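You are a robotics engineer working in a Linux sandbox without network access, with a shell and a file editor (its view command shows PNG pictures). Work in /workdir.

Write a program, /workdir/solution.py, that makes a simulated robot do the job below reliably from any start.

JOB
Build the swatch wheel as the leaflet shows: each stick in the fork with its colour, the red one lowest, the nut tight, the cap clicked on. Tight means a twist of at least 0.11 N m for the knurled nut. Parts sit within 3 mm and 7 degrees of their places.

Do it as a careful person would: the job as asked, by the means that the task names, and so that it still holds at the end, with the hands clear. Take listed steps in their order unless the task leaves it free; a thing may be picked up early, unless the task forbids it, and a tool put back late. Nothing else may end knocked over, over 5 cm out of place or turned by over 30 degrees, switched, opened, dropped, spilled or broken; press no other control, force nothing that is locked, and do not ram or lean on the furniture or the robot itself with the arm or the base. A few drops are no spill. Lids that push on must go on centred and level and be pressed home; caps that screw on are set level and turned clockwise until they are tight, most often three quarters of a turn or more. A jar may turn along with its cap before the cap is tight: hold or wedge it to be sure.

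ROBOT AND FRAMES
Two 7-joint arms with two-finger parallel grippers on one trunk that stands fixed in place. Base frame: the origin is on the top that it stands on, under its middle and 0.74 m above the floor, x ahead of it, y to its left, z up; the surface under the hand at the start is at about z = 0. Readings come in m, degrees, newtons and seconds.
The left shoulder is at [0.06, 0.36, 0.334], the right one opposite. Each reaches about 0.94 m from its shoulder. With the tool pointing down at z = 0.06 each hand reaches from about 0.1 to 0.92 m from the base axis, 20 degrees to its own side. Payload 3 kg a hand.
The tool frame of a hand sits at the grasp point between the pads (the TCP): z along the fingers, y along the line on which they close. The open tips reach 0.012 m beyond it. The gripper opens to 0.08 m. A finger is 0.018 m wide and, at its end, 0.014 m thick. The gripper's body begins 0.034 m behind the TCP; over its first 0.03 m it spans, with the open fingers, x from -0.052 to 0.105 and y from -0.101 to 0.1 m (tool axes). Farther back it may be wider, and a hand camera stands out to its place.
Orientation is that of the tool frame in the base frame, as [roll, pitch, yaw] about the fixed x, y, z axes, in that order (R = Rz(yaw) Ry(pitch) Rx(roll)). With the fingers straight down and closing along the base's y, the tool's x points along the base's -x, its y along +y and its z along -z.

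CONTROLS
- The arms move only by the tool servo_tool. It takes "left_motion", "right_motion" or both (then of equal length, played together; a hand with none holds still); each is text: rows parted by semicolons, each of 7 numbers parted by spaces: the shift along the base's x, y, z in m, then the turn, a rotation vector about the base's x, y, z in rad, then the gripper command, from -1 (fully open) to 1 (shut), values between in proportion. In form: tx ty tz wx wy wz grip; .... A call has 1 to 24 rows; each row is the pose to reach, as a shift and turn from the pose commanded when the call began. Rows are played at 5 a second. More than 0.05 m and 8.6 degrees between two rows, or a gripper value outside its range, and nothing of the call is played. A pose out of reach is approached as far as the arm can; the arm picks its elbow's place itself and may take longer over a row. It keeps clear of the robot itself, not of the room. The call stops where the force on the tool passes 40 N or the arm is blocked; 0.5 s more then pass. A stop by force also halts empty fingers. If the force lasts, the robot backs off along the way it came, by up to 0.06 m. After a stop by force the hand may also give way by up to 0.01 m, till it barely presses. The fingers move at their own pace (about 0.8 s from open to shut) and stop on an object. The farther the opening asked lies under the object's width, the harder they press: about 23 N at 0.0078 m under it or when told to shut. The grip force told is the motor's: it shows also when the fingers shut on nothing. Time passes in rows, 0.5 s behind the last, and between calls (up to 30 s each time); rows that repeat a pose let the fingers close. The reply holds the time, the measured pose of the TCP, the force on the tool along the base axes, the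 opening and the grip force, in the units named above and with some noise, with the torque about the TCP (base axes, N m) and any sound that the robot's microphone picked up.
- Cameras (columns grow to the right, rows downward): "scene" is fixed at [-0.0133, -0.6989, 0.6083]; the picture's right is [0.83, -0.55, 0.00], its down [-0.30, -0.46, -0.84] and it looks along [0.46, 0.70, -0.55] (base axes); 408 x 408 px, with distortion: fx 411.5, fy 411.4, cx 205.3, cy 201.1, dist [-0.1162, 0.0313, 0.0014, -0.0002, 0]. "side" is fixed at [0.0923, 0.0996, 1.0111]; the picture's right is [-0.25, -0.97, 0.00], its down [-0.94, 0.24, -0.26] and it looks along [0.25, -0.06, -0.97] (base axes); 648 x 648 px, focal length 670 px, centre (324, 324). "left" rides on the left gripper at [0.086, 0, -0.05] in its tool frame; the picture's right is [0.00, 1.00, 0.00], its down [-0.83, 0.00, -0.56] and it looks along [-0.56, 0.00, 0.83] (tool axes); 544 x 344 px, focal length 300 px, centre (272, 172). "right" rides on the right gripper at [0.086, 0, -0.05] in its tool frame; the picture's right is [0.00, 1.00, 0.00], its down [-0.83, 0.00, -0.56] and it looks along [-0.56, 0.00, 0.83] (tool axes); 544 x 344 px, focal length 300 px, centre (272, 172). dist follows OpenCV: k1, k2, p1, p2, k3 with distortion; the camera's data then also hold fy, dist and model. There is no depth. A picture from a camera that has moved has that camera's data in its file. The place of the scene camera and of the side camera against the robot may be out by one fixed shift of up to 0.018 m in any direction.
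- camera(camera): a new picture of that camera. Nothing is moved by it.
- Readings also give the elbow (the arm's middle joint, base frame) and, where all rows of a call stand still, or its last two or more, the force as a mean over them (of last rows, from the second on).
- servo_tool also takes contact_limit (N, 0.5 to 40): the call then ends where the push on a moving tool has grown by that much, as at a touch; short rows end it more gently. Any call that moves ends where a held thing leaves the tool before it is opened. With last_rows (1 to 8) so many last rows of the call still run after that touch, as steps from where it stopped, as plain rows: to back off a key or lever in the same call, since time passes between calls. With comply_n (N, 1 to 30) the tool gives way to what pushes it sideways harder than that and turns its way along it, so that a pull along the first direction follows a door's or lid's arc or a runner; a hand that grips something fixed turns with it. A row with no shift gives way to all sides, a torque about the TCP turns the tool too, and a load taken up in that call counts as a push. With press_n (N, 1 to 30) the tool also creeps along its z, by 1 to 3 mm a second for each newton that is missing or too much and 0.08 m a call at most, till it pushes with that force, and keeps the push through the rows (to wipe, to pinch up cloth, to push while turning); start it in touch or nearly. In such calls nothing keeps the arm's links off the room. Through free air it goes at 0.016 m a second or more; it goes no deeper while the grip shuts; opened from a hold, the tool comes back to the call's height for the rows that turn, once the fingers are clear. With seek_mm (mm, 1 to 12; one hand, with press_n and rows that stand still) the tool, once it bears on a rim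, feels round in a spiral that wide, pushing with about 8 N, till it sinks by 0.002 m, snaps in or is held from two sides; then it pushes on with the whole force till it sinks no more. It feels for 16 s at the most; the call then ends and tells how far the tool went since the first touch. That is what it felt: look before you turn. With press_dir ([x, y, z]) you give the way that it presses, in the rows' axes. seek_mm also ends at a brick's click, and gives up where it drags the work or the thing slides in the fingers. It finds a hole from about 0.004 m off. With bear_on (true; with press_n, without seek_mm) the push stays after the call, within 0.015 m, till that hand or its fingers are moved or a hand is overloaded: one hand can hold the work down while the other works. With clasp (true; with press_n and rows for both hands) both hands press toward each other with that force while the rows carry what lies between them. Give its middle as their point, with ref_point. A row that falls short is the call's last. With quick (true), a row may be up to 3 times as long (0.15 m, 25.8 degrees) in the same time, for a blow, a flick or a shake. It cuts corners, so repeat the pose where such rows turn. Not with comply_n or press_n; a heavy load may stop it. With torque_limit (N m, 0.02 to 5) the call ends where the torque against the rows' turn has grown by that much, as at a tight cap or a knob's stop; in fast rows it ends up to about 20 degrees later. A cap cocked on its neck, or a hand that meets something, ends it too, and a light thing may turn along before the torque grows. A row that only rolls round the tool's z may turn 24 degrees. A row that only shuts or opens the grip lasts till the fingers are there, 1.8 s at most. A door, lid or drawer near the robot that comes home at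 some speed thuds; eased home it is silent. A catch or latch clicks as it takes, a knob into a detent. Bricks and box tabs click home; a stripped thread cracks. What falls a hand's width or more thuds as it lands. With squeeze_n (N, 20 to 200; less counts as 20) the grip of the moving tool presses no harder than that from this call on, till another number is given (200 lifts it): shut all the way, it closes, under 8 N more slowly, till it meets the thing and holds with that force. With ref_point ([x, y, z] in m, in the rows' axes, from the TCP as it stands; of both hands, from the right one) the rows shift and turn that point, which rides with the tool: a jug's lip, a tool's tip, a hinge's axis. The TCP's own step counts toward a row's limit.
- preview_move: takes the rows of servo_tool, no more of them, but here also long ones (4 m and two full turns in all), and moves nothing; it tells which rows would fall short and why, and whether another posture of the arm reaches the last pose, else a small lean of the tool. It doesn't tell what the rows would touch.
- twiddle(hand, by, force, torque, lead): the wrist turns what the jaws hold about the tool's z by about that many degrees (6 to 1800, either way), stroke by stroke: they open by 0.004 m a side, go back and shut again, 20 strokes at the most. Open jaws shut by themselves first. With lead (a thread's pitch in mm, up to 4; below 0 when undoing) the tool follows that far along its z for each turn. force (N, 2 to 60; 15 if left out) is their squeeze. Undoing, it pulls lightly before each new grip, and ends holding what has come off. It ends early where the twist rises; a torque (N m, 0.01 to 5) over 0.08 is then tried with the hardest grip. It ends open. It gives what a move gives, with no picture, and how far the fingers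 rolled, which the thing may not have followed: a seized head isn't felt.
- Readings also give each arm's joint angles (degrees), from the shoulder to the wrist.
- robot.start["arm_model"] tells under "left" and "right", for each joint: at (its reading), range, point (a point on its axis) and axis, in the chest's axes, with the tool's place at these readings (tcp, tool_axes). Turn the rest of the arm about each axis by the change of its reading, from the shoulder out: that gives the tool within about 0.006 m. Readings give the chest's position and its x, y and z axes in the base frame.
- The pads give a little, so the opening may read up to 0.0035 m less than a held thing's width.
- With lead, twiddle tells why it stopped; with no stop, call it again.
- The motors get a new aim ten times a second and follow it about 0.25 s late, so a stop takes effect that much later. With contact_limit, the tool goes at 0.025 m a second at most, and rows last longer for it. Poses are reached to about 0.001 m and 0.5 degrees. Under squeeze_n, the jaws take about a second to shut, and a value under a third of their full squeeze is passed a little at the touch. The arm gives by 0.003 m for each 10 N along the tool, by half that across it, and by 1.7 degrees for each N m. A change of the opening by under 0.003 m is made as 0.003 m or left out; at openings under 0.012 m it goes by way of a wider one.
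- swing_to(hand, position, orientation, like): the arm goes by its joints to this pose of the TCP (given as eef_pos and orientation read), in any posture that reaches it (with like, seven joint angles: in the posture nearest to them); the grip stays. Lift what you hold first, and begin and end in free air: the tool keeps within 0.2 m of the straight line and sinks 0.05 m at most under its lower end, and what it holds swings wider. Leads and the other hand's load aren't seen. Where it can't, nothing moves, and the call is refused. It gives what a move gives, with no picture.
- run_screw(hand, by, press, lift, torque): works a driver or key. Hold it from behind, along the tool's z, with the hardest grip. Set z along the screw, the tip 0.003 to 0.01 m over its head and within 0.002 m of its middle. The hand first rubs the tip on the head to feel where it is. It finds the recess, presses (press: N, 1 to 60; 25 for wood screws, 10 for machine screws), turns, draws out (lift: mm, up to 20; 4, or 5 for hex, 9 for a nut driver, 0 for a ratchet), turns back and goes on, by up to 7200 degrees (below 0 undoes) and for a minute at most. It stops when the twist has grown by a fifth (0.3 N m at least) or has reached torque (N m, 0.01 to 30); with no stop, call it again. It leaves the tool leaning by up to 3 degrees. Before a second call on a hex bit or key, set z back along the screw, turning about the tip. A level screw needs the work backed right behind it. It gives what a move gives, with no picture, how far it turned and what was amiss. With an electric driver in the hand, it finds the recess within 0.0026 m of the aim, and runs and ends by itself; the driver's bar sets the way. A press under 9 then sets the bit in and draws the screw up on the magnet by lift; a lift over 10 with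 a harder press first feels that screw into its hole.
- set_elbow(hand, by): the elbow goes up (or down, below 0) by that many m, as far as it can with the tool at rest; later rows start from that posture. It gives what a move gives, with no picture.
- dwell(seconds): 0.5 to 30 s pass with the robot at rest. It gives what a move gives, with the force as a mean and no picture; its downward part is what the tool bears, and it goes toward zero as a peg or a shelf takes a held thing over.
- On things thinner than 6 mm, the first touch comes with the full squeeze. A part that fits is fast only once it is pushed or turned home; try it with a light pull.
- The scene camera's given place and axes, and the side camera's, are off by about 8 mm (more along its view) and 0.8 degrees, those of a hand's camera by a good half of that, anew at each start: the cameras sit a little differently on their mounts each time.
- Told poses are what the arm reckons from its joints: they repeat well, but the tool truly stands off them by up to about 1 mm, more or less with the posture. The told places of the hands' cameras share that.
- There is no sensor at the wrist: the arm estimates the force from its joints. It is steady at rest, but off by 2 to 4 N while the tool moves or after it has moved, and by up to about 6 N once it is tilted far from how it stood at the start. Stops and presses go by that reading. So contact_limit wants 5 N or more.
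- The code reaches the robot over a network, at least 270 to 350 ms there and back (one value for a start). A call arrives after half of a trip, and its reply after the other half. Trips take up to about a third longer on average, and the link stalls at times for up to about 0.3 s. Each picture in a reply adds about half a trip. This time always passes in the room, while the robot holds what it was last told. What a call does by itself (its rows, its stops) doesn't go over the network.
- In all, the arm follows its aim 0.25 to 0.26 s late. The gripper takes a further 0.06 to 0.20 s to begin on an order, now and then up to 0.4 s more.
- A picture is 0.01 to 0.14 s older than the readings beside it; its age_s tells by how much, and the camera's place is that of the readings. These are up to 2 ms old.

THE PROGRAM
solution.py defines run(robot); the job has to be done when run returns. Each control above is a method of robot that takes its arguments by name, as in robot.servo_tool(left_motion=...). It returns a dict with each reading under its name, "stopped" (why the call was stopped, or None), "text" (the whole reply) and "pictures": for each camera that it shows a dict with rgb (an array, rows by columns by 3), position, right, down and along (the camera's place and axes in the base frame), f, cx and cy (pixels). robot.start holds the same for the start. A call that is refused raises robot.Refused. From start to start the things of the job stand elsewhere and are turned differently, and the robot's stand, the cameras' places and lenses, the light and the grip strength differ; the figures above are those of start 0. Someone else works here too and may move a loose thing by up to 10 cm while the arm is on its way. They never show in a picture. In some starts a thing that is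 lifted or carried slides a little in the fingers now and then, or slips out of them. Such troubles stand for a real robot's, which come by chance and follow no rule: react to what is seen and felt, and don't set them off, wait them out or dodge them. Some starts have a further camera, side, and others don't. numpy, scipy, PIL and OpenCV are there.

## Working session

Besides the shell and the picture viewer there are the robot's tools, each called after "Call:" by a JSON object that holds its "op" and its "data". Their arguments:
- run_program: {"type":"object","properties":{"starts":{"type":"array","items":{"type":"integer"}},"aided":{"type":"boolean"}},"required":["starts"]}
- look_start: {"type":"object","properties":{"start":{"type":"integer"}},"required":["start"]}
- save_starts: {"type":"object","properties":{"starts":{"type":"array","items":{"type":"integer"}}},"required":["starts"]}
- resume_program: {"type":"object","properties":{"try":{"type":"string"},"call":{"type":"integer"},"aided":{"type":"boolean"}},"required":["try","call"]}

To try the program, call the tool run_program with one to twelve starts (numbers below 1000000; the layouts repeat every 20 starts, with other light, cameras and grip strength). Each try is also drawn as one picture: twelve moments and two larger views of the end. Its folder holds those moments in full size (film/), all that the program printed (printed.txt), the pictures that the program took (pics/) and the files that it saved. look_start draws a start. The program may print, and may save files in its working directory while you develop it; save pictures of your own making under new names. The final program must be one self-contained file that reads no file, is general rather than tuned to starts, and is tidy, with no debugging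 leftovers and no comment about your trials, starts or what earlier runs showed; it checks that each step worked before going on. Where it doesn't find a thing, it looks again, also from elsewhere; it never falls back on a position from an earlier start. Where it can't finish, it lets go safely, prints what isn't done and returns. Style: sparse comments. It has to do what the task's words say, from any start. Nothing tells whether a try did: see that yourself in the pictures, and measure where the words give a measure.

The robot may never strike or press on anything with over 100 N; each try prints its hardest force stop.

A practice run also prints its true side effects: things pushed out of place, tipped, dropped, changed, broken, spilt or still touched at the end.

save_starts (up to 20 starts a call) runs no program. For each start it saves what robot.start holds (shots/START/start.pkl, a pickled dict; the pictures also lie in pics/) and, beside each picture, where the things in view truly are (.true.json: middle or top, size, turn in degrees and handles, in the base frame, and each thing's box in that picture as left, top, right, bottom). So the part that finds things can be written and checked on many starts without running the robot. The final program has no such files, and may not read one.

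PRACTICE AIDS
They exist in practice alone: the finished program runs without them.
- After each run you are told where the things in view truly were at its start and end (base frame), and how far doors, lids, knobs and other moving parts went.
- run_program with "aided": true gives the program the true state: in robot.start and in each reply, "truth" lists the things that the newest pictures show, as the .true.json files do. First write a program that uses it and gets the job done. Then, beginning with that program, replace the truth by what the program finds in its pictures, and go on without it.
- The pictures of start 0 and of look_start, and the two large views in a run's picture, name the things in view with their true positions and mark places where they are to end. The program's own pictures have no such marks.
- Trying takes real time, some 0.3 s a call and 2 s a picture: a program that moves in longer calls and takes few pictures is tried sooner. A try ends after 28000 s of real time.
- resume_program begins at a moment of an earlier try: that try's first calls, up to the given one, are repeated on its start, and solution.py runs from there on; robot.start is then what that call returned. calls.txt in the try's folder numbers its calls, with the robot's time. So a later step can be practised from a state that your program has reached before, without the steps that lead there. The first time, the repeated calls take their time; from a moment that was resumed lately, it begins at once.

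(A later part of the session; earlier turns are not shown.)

```bash
cd /workdir; ls; ls src dev runs; wc -l src/*; cat dev/build.sh; cat dev/x3.py
```

```text
__pycache__
dev
pics
runs
shots
solution.py
src
start0
view
dev:
ba1.pkl
ba1.py
build.sh
data.py
geo.py
lib0.py
lib1.py
mont.py
off.py
replay.py
showlog.py
src_v1
t1.py
t10.py
t11.py
t12.py
t13.py
t14.py
t15.py
t16.py
t17.py
t18.py
t19.py
t2.py
t20.py
t3.py
t4.py
t5.py
t6.py
t7.py
t8.py
t9.py
tail.py
world.pkl
x1.py
x2.py
x3.py

runs:
002_start1
003_start0
004_start0
005_start0
006_start0
007_start0
008_start5
009_start0
009_start1
009_start10
009_start2
009_start3
009_start4
009_start6
009_start7
009_start8
009_start9
010_start11
010_start12
010_start13
010_start14
010_start15
010_start16
010_start17
010_start18
010_start19
011_start0
012_start0
013_start0
014_start0
015_start0
016_start0
017_start0
017_start21
017_start42
017_start63
017_start87
018_start0
019_start0
020_start0
021_start0
022_start0
023_start0
024_start0
025_start0

src:
1_head.py
2_view.py
3_things.py
4_arm.py
5_look.py
6_plan.py
7_job.py
  100 src/1_head.py
  170 src/2_view.py
  309 src/3_things.py
  346 src/4_arm.py
  209 src/5_look.py
  160 src/6_plan.py
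  239 src/7_job.py
 1533 total
#!/bin/bash
# build.sh [final | RUN SNAPNAME]   (prints the try and call for resume_program)
cd /workdir
if [ "$1" = final ]; then cat src/[1-8]*.py | grep -vE '^\s*(dbg(_view)?|snap)\(' > solution.py
else cat src/[1-8]*.py $EXTRA > solution.py
  if [ -n "$1" ]; then D=$(ls -d /workdir/runs/$1* | head -1); echo "REPLAY = ('$D/log.pkl', '$2')" >> solution.py
    python3 -c "
import pickle,re
L=pickle.load(open('$D/log.pkl','rb')); n=L['snaps']['$2'][0]
print('$D'.split('/')[-1],'call',n,'refused before:',sum(isinstance(c[2],str) for c in L['calls'][:n]),'of',len(L['calls']),'calls.txt lines',len(open('$D/calls.txt').readlines()))"
  else echo "REPLAY = None" >> solution.py; fi
  cat dev/tail.py >> solution.py
fi
python3 -m py_compile solution.py && wc -l solution.py


def more(self, arm, hub, held):
    self.tmp = arm, hub, held
    snap(self, 'nut hover')
    arm.move(hub @ shift(z=0.058) @ inv(held), contact_limit=6, step=0.004)
    print(arm.reply['text'])
    print('nut z', (inv(hub) @ arm.pose @ held)[:3, 3] * 1e3)
    arm.look()
Job.more = more
```

```bash
cd /workdir; cat src/1_head.py src/2_view.py
```

```text
"""Builds the swatch wheel: collar, thirteen sticks, washer, nut and cap."""
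import itertools
from collections import Counter, namedtuple

import cv2
import numpy as np
from scipy.optimize import least_squares, linear_sum_assignment
from scipy.spatial.transform import Rotation

# Lengths are in m and angles in degrees. Poses are 4 x 4 matrices in the robot's base frame.
COLOURS = {
    'red': (.82, .20, .21), 'orange': (1.05, .58, .26), 'yellow': (1.01, .91, .27),
    'green': (.37, .77, .55), 'teal': (.19, .57, .61), 'blue': (.28, .46, .90),
    'purple': (.60, .39, .87), 'pink': (1.0, .61, .79), 'white': (1.0, 1.04, 1.06),
    'beige': (.89, .78, .61), 'brown': (.46, .32, .26), 'grey': (.46, .49, .54),
    'black': (.19, .19, .20)}
ORDER = list(COLOURS)
TABLE_TINT = np.array([0.84, 1.02, 1.17])

PLATE_TOP, PLATE_R, DOT_CIRCLE, DOT_R = 0.0122, 0.0901, 0.078, 0.0088
PIN_TOP, FORK_R, FORK_STEP = 0.0793, 0.065, 360 / 13
STICK_T, STICK_W, RING_R, HOLE_R, TIP_END = 0.002, 0.0111, 0.007, 0.00315, 0.119
TABLE_LEVEL, RACK_LEVEL, FIRST_LEVEL, RAILS = 0.001, 0.017, 0.025, (0.014, 0.075)
PROFILES = {  # (radius, z) from the bottom up
    'collar': [(0.009, 0.0005), (0.009, 0.012)], 'washer': [(0.013, 0.0004), (0.013, 0.008)],
    'nut': [(0.0125, 0.0038), (0.0125, 0.012)], 'cap': [(0.0077, 0.0002), (0.0077, 0.0147), (0.004, 0.02)]}
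RADIUS = {kind: profile[0][0] for kind, profile in PROFILES.items()}
HEIGHT = {kind: profile[-1][1] for kind, profile in PROFILES.items()}
LEAFLET_W, LEAFLET_DEPTH, LEAFLET_H = 0.43, 0.14, 0.28
FINGER_TIP = 0.012


def shift(x=0.0, y=0.0, z=0.0):
    T = np.eye(4)
    T[:3, 3] = x, y, z
    return T


def spin(vector):
    T = np.eye(4)
    T[:3, :3] = cv2.Rodrigues(np.asarray(vector, float))[0]
    return T


def turn(axis, degrees):
    return spin(np.eye(3)['xyz'.index(axis)] * np.radians(degrees))


def placed(point, yaw=0.0):
    return shift(*point) @ turn('z', yaw)


def pointing_down(lean=0.0):
    """Tool axes with the camera toward -x; a positive lean tips the hand toward +x."""
    return turn('y', 180 + lean)


def nudged(T, step):
    return T @ shift(*step[:3]) @ spin(step[3:6])


def rotvec(T):
    return Rotation.from_matrix(T[:3, :3]).as_rotvec()


def yaw_of(T):
    return np.degrees(np.arctan2(T[1, 0], T[0, 0]))


def apply(T, points):
    return np.asarray(points, float) @ T[:3, :3].T + T[:3, 3]


def length(v):
    return np.linalg.norm(v, axis=-1)


def apart(A, B):
    return float(length(A[:2, 3] - B[:2, 3]))


def wrap(degrees):
    return (degrees + 180) % 360 - 180


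def grid(*axes):
    return np.array(list(itertools.product(*axes)), float)


def title(name):
    return name + ' stick' if name in COLOURS else name


inv = np.linalg.inv


class Trouble(Exception):
    """A step did not work out; it may be tried again."""


class View:
    """A picture of a hand camera, with the tool's pose at that moment."""

    def __init__(self, picture, arm):
        self.arm, self.tool, self.width = arm, arm.pose.copy(), arm.width
        self.rgb = np.asarray(picture['rgb'], np.float32)
        self.focal = np.array([picture['f'], picture.get('fy') or picture['f']], float)
        self.centre = np.array([picture['cx'], picture['cy']], float) - 0.5
        self.dist = np.array(picture['dist'] if picture.get('dist') is not None else np.zeros(5), float)
        self.size = np.array(self.rgb.shape[1::-1])

    @property
    def camera(self):
        return self.tool @ self.arm.mount

    @property
    def eye(self):
        return self.camera[:3, 3]

    def project(self, points):
        P = apply(inv(self.camera), points)
        xy = np.clip(P[..., :2] / np.maximum(P[..., 2:], 1e-3), -20, 20)
        if self.dist.any():
            k1, k2, p1, p2, k3 = self.dist
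            r2 = np.minimum((xy ** 2).sum(-1, keepdims=True), 1.5)
            xy = xy * (1 + r2 * (k1 + r2 * (k2 + r2 * k3)) + 2 * (xy @ [[p2], [p1]])) + r2 * [p2, p1]
        return xy * self.focal + self.centre

    def image(self, blur=0.0):
        """The picture with the camera's colour cast taken out."""
        rgb = self.rgb * self.arm.gains
        return cv2.GaussianBlur(rgb, (0, 0), blur) if blur > 0.3 else rgb

    def open_area(self):
        """1 where the fingers are not in the way."""
        mask = np.ones(self.rgb.shape[:2], np.float32)
        w = self.width / 2
        for side in (-1, 1):
            corners = np.vstack([grid((-0.0105, 0.0105), (w - 0.0005, w + 0.016), [0.013]),
                                 grid((-0.012, 0.012), (w - 0.0005, w + 0.034), [-0.035])])
            uv = self.project(apply(self.tool, corners * [1, side, 1]))
            hull = cv2.convexHull(uv.round().astype(np.int32))
            cv2.fillConvexPoly(mask, hull, 0)
            cv2.polylines(mask, [hull], True, 0, self.arm.finger_margin)
        mask[:3] = mask[-3:] = mask[:, :3] = mask[:, -3:] = 0
        return mask

    def colours(self, points, blur=0.0):
        """The colours at these points, and whether they are in sight."""
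        uv = self.project(points)
        return sample(self.image(blur), uv), sample(self.open_area(), uv) > 0.5

    def plan(self, z, cell):
        """The picture laid out on the level z: its points, their colours and which are in sight."""
        axis = self.camera[:3, 2]
        height = self.eye[2] - z
        middle = self.eye[:2] + axis[:2] * height / max(-axis[2], 0.5)
        low = np.maximum(middle - 1.4 * height, (-0.15, -0.72))
        high = np.minimum(middle + 1.4 * height, (0.85, 0.82))
        x, y = np.meshgrid(np.arange(low[0], high[0], cell), np.arange(low[1], high[1], cell), indexing='ij')
        points = np.stack([x, y, np.full_like(x, z)], -1)
        return (points,) + self.colours(points, 0.4 * cell * self.focal[0] / height)


def sample(image, uv):
    flat = uv.reshape(-1, 2).astype(np.float32)
    rows = np.zeros((len(flat) // 1024 + 1, 1024, 2), np.float32)
    rows.reshape(-1, 2)[:len(flat)] = flat
    values = cv2.remap(image, rows, None, cv2.INTER_LINEAR).reshape(-1, *image.shape[2:])
    return values[:len(flat)].reshape(uv.shape[:-1] + image.shape[2:])


# An outline is an array of rows: a point, the edge's direction (anticlockwise as seen), and a
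# sign that is 1 where the inside is lighter, -1 where it is darker and 0 where either may be.
def circle(radius, z, sign=0, count=40, centre=(0, 0)):
    a = (np.arange(count) + 0.5) * 2 * np.pi / count
    c, s, zero = np.cos(a), np.sin(a), np.zeros(count)
    return np.c_[centre[0] + radius * c, centre[1] + radius * s, zero + z, -s, c, zero, zero + sign]


def rim(radius, low, high, eye, sign=0, count=40, bore=False):
    """The edge of a flat disc, or of a bore in it, as it shows against what lies behind."""
    rows = circle(radius, high, sign, count)
    facing = ((eye - rows[:, :3])[:, :2] * rows[:, :2]).sum(1) > 0
    rows[facing != bore, 2] = low
    return rows


def silhouette(profile, eye, count=60):
    """The outline of a convex turned body, given by (radius, z) pairs."""
    P = np.vstack([circle(r, z, count=48)[:, :3] for r, z in profile])
    back = eye / length(eye)
    u = np.cross((0.3, 0.5, 0.01), back)
    flat = (P - eye) @ np.c_[u, np.cross(back, u)] / ((eye - P) @ back)[:, None]
    hull = cv2.convexHull((flat * 1e3).astype(np.float32), returnPoints=False)[:, 0]
    steps, spans = (np.roll(a[hull], -1, 0) - a[hull] for a in (P, flat))
    run = np.r_[0, np.cumsum(length(spans))]
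    at = (np.arange(count) + 0.5) * run[-1] / count
    i = np.searchsorted(run, at) - 1
    part = ((at - run[i]) / (run[i + 1] - run[i]))[:, None]
    return np.c_[P[hull][i] + part * steps[i], steps[i] / length(steps[i])[:, None], np.zeros(count)]


def image_edges(view, T, outline):
    """Pixels and outward unit normals of an outline in the picture."""
    uv = view.project(apply(T, outline[:, :3]))
    along = view.project(apply(T, outline[:, :3] + 1e-4 * outline[:, 3:6])) - uv
    return uv, along[:, ::-1] * [-1, 1] / np.maximum(length(along), 1e-9)[:, None]


def contrast(step, sign):
    """A step of colour as one number. Without a sign, hue counts for more than shade."""
    light = step.mean(-1)
    return np.where(sign == 0, np.hypot(0.6 * light, 1.4 * length(step - light[..., None])), sign * light)


def outline_scores(view, outline, poses, blur=0.8):
    """How well the picture shows the outline at each of these poses, from 0 to 1."""
    image, clear = view.image(blur), view.open_area()
    normal = image_edges(view, poses[len(poses) // 2], outline)[1] * (0.6 + blur)
    poses = np.asarray(poses)
    uv = view.project(np.einsum('nij,mj->nmi', poses[:, :3, :3], outline[:, :3]) + poses[:, None, :3, 3])
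    step = np.log((sample(image, uv - normal) + 25) / (sample(image, uv + normal) + 25))
    return (np.tanh(contrast(step, outline[:, 6]) / 0.2) * sample(clear, uv)).mean(1)


def fit_outline(view, outline_from, start, spread, reaches):
    """Fits a pose to the picture's edges, in ever narrower searches (pixels).

    Gives the pose and the share of the outline in sight that was met.
    """
    image, clear = view.image(0.6), view.open_area()
    scale = np.r_[spread[:3], np.radians(spread[3:]), 0.3]
    x, share = np.zeros(7), 0.0
    for reach in reaches:
        T = nudged(start, x * scale)
        outline = outline_from(T)
        uv, normal = image_edges(view, T, outline)
        seen = sample(clear, uv) > 0.5
        if seen.sum() < 12:
            return T, 0.0
        outline, uv, normal = outline[seen], uv[seen], normal[seen]
        steps = np.arange(-reach - 1, reach + 1.1, 0.5)
        spots = uv[:, None] + steps[:, None] * normal[:, None]
        beside = normal[:, None, ::-1] * [0.8, -0.8]
        profile = sum(sample(image, spots + k * beside) for k in (-1, 0, 1)) / 3
        sign = outline[:, 6]
        slope = contrast(profile[:, :-2] - profile[:, 2:], sign[:, None])
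        left, mid, right = slope[:, :-2], slope[:, 1:-1], slope[:, 2:]
        peaks = np.where((mid >= left) & (mid > right), mid, 0)
        best = (peaks * np.exp(-(steps[2:-2] / reach) ** 2)).argmax(1)
        left, mid, right, peak = (a[np.arange(len(best)), best] for a in (left, mid, right, peaks))
        offset = steps[2:-2][best] + 0.25 * np.clip((right - left) / np.maximum(2 * mid - left - right, 1e-6), -1, 1)
        target = (uv * normal).sum(1) + offset
        trust = np.clip((peak - 1.5) / 6, 0, 1)

        def misses(x):
            pixels = view.project(apply(nudged(start, x * scale), outline[:, :3]))
            return (pixels * normal).sum(1) + sign * x[6] * scale[6] - target

        tolerance = max(0.35, 0.2 * reach)
        for _ in range(4):
            miss = misses(x)
            J = np.array([misses(x + 1e-3 * e) - miss for e in np.eye(7)]).T / 1e-3
            weight = trust / (1 + (miss / tolerance) ** 2) / (2 * tolerance) ** 2
            x = x - np.linalg.solve(J.T @ (J * weight[:, None]) + np.eye(7), J.T @ (weight * miss) + x)
        share = float((trust * (abs(misses(x)) < 0.9)).mean())
    return nudged(start, x * scale), share
```

```bash
cd /workdir; cat src/3_things.py
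```

```text
def fork_yaw(k):
    return -k * FORK_STEP


def seat(k):
    """The place of stick k in the base's frame, whose x points at the red fork."""
    return placed((0, 0, FIRST_LEVEL + k * STICK_T), fork_yaw(k))


DOTS = np.array([apply(turn('z', fork_yaw(k)), (DOT_CIRCLE, 0, PLATE_TOP)) for k in range(13)])


def behind_stick(points, eye, stick):
    P, e = apply(inv(stick), points), apply(inv(stick), eye)
    hit = P + (e - P) * (P[:, 2] / (P[:, 2] - e[2]))[:, None]
    return (P[:, 2] < 0) & (abs(hit[:, 1]) < 0.009) & (hit[:, 0] > -0.01) & (hit[:, 0] < TIP_END)


def behind_forks(points, eye):
    heights = np.arange(0.0, 0.05, 0.002)
    P = points[:, None] + (eye - points)[:, None] * (heights[:, None] / (eye - points)[:, None, 2:])
    steps = -np.degrees(np.arctan2(P[..., 1], P[..., 0])) / FORK_STEP
    radius = length(P[..., :2])
    return ((abs(radius - FORK_R) < 0.0042) & (abs(steps - steps.round()) < 0.35) &
            (P[..., 2] < FIRST_LEVEL + 0.0105 + steps.round() % 13 * STICK_T)).any(1)


def base_outline(view, T, sticks):
    eye = apply(inv(T), view.eye)
    rows = np.vstack([rim(PLATE_R, 0.0006, 0.01, eye, -1, 160)] +
                     [circle(DOT_R, PLATE_TOP, 1, 28, dot[:2]) for dot in DOTS])
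    hidden = behind_forks(rows[:, :3], eye)
    for stick in sticks:
        hidden |= behind_stick(apply(T, rows[:, :3]), view.eye, stick)
    return rows[~hidden]


def fit_base(view, guess, sticks=(), loose=False):
    """The base's pose from its rim and dots, with the given sticks in front of them."""
    spread = (0.01, 0.01, 0.01, 0.7, 0.7, 4) if loose else (0.005, 0.005, 0.001, 0.03, 0.03, 3)
    return fit_outline(view, lambda T: base_outline(view, T, sticks), guess, spread, (8, 5, 3, 2, 1.5))


def find_base_near(view, guess, sticks=(), loose=False):
    poses = [shift(*step) @ guess for step in grid(*[np.arange(-8, 9) * 0.003] * 2, [0])]
    scores = outline_scores(view, base_outline(view, guess, sticks), poses, 2.0)
    return fit_base(view, poses[scores.argmax()], sticks, loose)


def disc_mean(image, outer, inner=0.0, weights=None):
    n = int(np.ceil(outer))
    r = np.hypot(*np.mgrid[-n:n + 1, -n:n + 1])
    kernel = ((r <= outer) & (r >= inner)).astype(np.float32)
    kernel /= kernel.sum()
    if weights is None:
        return cv2.filter2D(image, -1, kernel)
    return cv2.filter2D(image * weights, -1, kernel) / np.maximum(cv2.filter2D(weights, -1, kernel), 0.02)


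def peaks_of(score, floor, radius, most):
    score, found = score.copy(), []
    while len(found) < most and score.max() > floor:
        i, j = np.unravel_index(score.argmax(), score.shape)
        found.append((i, j))
        cv2.circle(score, (int(j), int(i)), int(radius), float(floor) - 1, -1)
    return found


def find_base(view):
    """The base anywhere in the picture: a dark plate with the ring of coloured dots."""
    cell = 0.003
    points, rgb, seen = view.plan(PLATE_TOP, cell)
    light, seen = np.log(rgb.mean(-1) + 10), seen.astype(np.float32)
    score = (disc_mean(light, 0.11 / cell, 0.094 / cell, seen) - disc_mean(light, 0.086 / cell, 0, seen))
    score *= disc_mean(seen, 0.088 / cell) > 0.6
    wanted = np.log(np.array(list(COLOURS.values())) + 0.05)
    wanted -= wanted.mean(0)
    spots, yaws = DOTS * [1.03, 1.03, 1], range(0, 360, 3)
    rings = np.array([apply(turn('z', yaw), spots) for yaw in yaws])
    best = 0.5, None
    for i, j in peaks_of(score, 0.15, 0.08 / cell, 3):
        middle = points[i, j] * [1, 1, 0]
        centres = middle + grid(*[np.arange(-0.015, 0.016, 0.003)] * 2, [0])
        colours, shown = view.colours(centres[:, None, None] + rings, 1.0)
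        shown &= [~behind_forks(spots, apply(inv(placed(middle, yaw)), view.eye)) for yaw in yaws]
        got = np.log(colours + 10)
        got = (got - (got * shown[..., None]).sum(2, keepdims=True) /
               np.maximum(shown.sum(2), 1)[..., None, None]) * shown[..., None]
        match = (got * wanted).sum((2, 3)) / np.sqrt((got ** 2).sum((2, 3)) * (wanted ** 2).sum() + 1e-6)
        c, a = np.unravel_index(match.argmax(), match.shape)
        if match[c, a] > best[0]:
            best = match[c, a], placed(centres[c], yaws[a])
    if best[1] is None:
        return None
    base, share = fit_base(view, best[1], loose=True)
    return base if share > 0.6 else None


def stick_outline(eye, tip=True):
    """In the stick's frame: the origin is in the hole, x runs toward the coloured tip."""
    half = STICK_T / 2 - 0.0002
    ring = rim(RING_R, -half, half, eye, 1, 44)
    rows = [ring[ring[:, 0] < 0.003], rim(HOLE_R, -half, half, eye, -1, 24, bore=True)]
    xs = np.arange(0.008, 0.08, 0.004)
    for side in (-1, 1):
        z = -half if side * eye[1] > STICK_W / 2 else half
        rows.append(grid(xs, [side * STICK_W / 2], [z], [-side], [0], [0], [1]))
    if tip:
        oval = circle(1.0, 0.001, 0, 28)
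        oval[:, :2] = oval[:, :2] * [0.019, 0.0072] + [TIP_END - 0.019, 0]
        oval[:, 4] *= 0.0072 / 0.019
        rows.append(oval[oval[:, 0] > 0.088])
    return np.vstack(rows)


def fit_stick(view, guess, spread, reaches=(4, 3, 2, 1.5), tip=True):
    return fit_outline(view, lambda T: stick_outline(apply(inv(T), view.eye), tip), guess, spread, reaches)


def tip_colour(view, stick):
    """The tip's colour against the shaft's white, or None where it is out of sight."""
    tip, seen = view.colours(apply(stick, grid(np.arange(0.092, 0.111, 0.002), (-0.002, 0, 0.002), [0.002])))
    shaft, shown = view.colours(apply(stick, grid(np.arange(0.01, 0.08, 0.002), (-0.002, 0, 0.002), [0.001])))
    if seen.mean() < 0.5 or shown.mean() < 0.3:
        return None
    return np.median(tip[seen], 0) / np.percentile(shaft[shown], 65, axis=0)


def colour_gaps(colour):
    step = np.log((colour + 0.15) / (np.array(list(COLOURS.values())) + 0.15))
    return length(step - 0.4 * step.mean(1, keepdims=True))


def find_sticks(view, level=RACK_LEVEL):
    """Sticks lying about level in the picture: (pose, tip colour, share of the outline met)."""
    cell = 0.0015
    points, rgb, seen = view.plan(level, cell)
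    white = np.log(rgb.min(-1) + 20).astype(np.float32)
    seen = seen.astype(np.float32)
    white = np.where(seen > 0, white, np.median(white[seen > 0]))
    u, v = np.mgrid[-26:27, -26:27] * cell
    score, angle = np.zeros_like(white), np.zeros_like(white)
    for yaw in range(0, 180, 6):
        c, s = np.cos(np.radians(yaw)), np.sin(np.radians(yaw))
        band = np.clip((0.004 - abs(v * c - u * s)) / cell, 0, 1) * (abs(u * c + v * s) < 0.036)
        mean = cv2.filter2D(white, -1, (band / band.sum()).astype(np.float32))
        flanks = [cv2.warpAffine(mean, np.array([[1, 0, d * c], [0, 1, -d * s]]), mean.shape[::-1],
                                 borderMode=cv2.BORDER_REPLICATE) for d in (-0.011 / cell, 0.011 / cell)]
        ridge = mean - np.maximum(*flanks)
        angle[ridge > score] = yaw
        score = np.maximum(score, ridge)
    score *= seen
    found = []
    for i, j in peaks_of(score, 0.1, 0.015 / cell, 60):
        if any(behind_stick(points[i, j][None] - [0, 0, 0.01], points[i, j] + [0, 0, 1], s[0])[0] for s in found):
            continue
        trials = []
        for yaw in (angle[i, j], angle[i, j] + 180):
            line = placed(points[i, j], yaw)
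            poses = [line @ turn('z', a) @ shift(x) for x in np.arange(-0.08, -0.01, 0.001) for a in (-2, 0, 2)]
            scores = outline_scores(view, stick_outline(apply(inv(line), view.eye)), poses)
            trials.append((scores.max(), poses[scores.argmax()]))
        best, guess = max(trials, key=lambda t: t[0])
        if best < 0.3:
            continue
        stick, share = fit_stick(view, guess, (0.003, 0.003, 0.0007, 0.3, 0.5, 3), (3, 2, 1.5))
        colour = tip_colour(view, stick)
        if share > 0.78 and colour is not None:
            found.append((stick, colour, share))
    return found


def part_outline(kind, eye):
    """In the part's frame: the origin is in the middle of its underside, z runs along its bore."""
    rows, (radius, height) = [silhouette(PROFILES[kind], eye)], PROFILES[kind][-1]
    if kind != 'cap' and eye[2] > height + 0.3 * length(eye):
        top = circle(radius - 0.0001, height, count=48)
        rows.append(top[((eye - top[:, :3])[:, :2] * top[:, :2]).sum(1) > 0.002 * radius])
        if kind == 'nut':
            rows.append(circle(0.0028, height - 0.0002, -1, 24))
        else:
            rows += [circle(0.0039, height, 0, 16), circle(0.0029, height - 0.001, -1, 24)]
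    return np.vstack(rows)


def fit_part(view, kind, guess, spread, reaches=(4, 3, 2, 1.5)):
    return fit_outline(view, lambda T: part_outline(kind, apply(inv(T), view.eye)), guess, spread, reaches)


def middle_of(kind, T):
    return apply(T, (0, 0, HEIGHT[kind] / 2))


def points_of(name):
    """Points round a thing, in its own frame."""
    if name in COLOURS:
        return grid(np.linspace(-RING_R, TIP_END, 12), (-0.006, 0.006), [-STICK_T / 2])
    return np.vstack([circle(radius, z, count=12)[:, :3] for radius, z in PROFILES[name]])


def lying(kind, point, yaw):
    """The pose of a part on its side, with its top toward yaw."""
    return placed((point[0], point[1], RADIUS[kind]), yaw) @ turn('y', 90) @ shift(z=-HEIGHT[kind] / 2)


def is_upright(T):
    return T[2, 2] > 0.8


def at_rest(name, T):
    """How a thing will lie once it is let go at T, just over the top."""
    if name in COLOURS:
        return placed((*T[:2, 3], TABLE_LEVEL), yaw_of(T))
    if is_upright(T):
        return shift(*T[:2, 3])
    return lying(name, middle_of(name, T), np.degrees(np.arctan2(T[1, 2], T[0, 2])))


def find_blobs(view):
    """Small things alone on the top: their places, and the logarithm of their colour against it."""
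    cell = 0.0015
    points, rgb, seen = view.plan(0.009, cell)
    log = np.log(rgb + 5)
    soft = cv2.GaussianBlur(log, (0, 0), 1.2)
    ring = np.array([np.roll(soft, (round(i), round(j)), (0, 1)) for i, j in circle(0.022 / cell, 0, count=12)[:, :2]])
    around = np.median(ring, 0)
    uneven = np.sort(length(ring - around), 0)[7]
    tint = around - np.log(TABLE_TINT)
    step = disc_mean(log, 0.007 / cell) - around
    light = step.mean(-1)
    score = length(step - light[..., None]) + 0.3 * abs(light)
    score *= ((uneven < 0.3) & (tint.std(-1) < 0.075) & (tint.mean(-1) > np.median(log[seen]) - 0.75) &
              (disc_mean(seen.astype(np.float32), 0.013 / cell) > 0.99))
    return [(points[i, j], step[i, j]) for i, j in peaks_of(score, 0.08, 0.02 / cell, 25)]


def kinds_by_colour(step):
    red, yellow, light = step[0] - step[1], step[1] - step[2], step.mean()
    if red < -0.1:
        return ['cap'] if yellow > 0.1 and light < -0.1 else []
    if red > 0.3 and abs(yellow) < 0.17:
        return ['washer']
    if red > 0.2 and yellow > 0.3:
        return ['nut']
    if 0.04 < red < 0.3 and 0.02 < yellow < 0.6:
        return ['collar', 'nut'] if light > 0 else ['collar'] if yellow < 0.25 else []
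    return []


def locate_part(view, kind, point, tipped=False):
    """The best pose for this part near a point on the top, and how well it shows there.

    The cap is tried on its side too, and with tipped so are the others.
    """
    pixel = length(view.eye - point) / view.focal[0]
    offsets = grid(*[np.arange(-5, 6) * 0.0012] * 2, [0])
    stances = [shift(point[0], point[1])]
    if kind == 'cap' or tipped:
        stances += [lying(kind, point, yaw) for yaw in range(0, 360, 10)]
    trials, fits = [], []
    for stance in stances:
        poses = np.repeat(stance[None], len(offsets), 0)
        poses[:, :3, 3] += offsets
        outline = part_outline(kind, apply(inv(stance), view.eye))
        scores = outline_scores(view, outline, poses, max(0.8, 0.0005 / pixel))
        trials.append((scores.max(), poses[scores.argmax()]))
    for _, guess in sorted(trials, key=lambda t: -t[0]):
        if len(fits) < 3 and all(guess[:3, 2] @ T[:3, 2] < 0.8 for T, _ in fits):
            spread = (0.002, 0.002, 0.0003, 0.1, 0.1, 0.1) if is_upright(guess) else (0.0003, 0.002, 0.002, 8, 0.2, 0.1)
            T, share = fit_part(view, kind, guess, spread, np.maximum(np.array([15, 10, 7, 0]) * 1e-4 / pixel, 1.5))
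            fits.append((T, (share + outline_scores(view, part_outline(kind, apply(inv(T), view.eye)), [T])[0]) / 2))
    return max(fits, key=lambda f: f[1])


def find_parts(view, is_free):
    """Small parts in the picture, where is_free(point) holds: (share met, kind, pose)."""
    found = []
    for point, step in find_blobs(view):
        fits = [locate_part(view, kind, point) + (kind,) for kind in kinds_by_colour(step) if is_free(point)]
        if fits:
            T, share, kind = max(fits, key=lambda f: f[1])
            found.append((share, kind, T))
    return found


def find_leaflet(views, base):
    """The middle of the leaflet's lower edge, with x pointing to its back."""
    across, back = np.arange(-0.55, 0.55, 0.004), np.arange(0.08, 0.4, 0.002)
    best = 0.12, None
    for yaw in range(-36, 37, 2):
        frame = placed(base[:3, 3], yaw)
        points = apply(frame, grid(back, across, [0.0])).reshape(len(back), len(across), 3)
        total, count = 0, 1e-3
        for view in views:
            rgb, seen = view.colours(points, 0.8)
            log = np.log(rgb + 10)
            paper = np.clip((log[..., 0] - log[..., 2] + 0.17) / 0.15, -1, 1)
            paper[log[..., 0] - log[..., 2] > 0.25] = -0.5
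            total, count = total + paper * seen, count + seen
        paper = (total / count).astype(np.float32)
        band = cv2.blur(paper, (1, 5))
        edge = np.minimum(np.roll(band, -3, 0), -np.roll(band, 3, 0))
        score = cv2.blur(edge, (int(LEAFLET_W / 0.004), 1), borderType=cv2.BORDER_CONSTANT)[5:-5]
        i, j = np.unravel_index(score.argmax(), score.shape)
        if score[i, j] > best[0]:
            best = score[i, j], frame @ shift(back[i + 5], across[j], -base[2, 3])
    return best[1]
```

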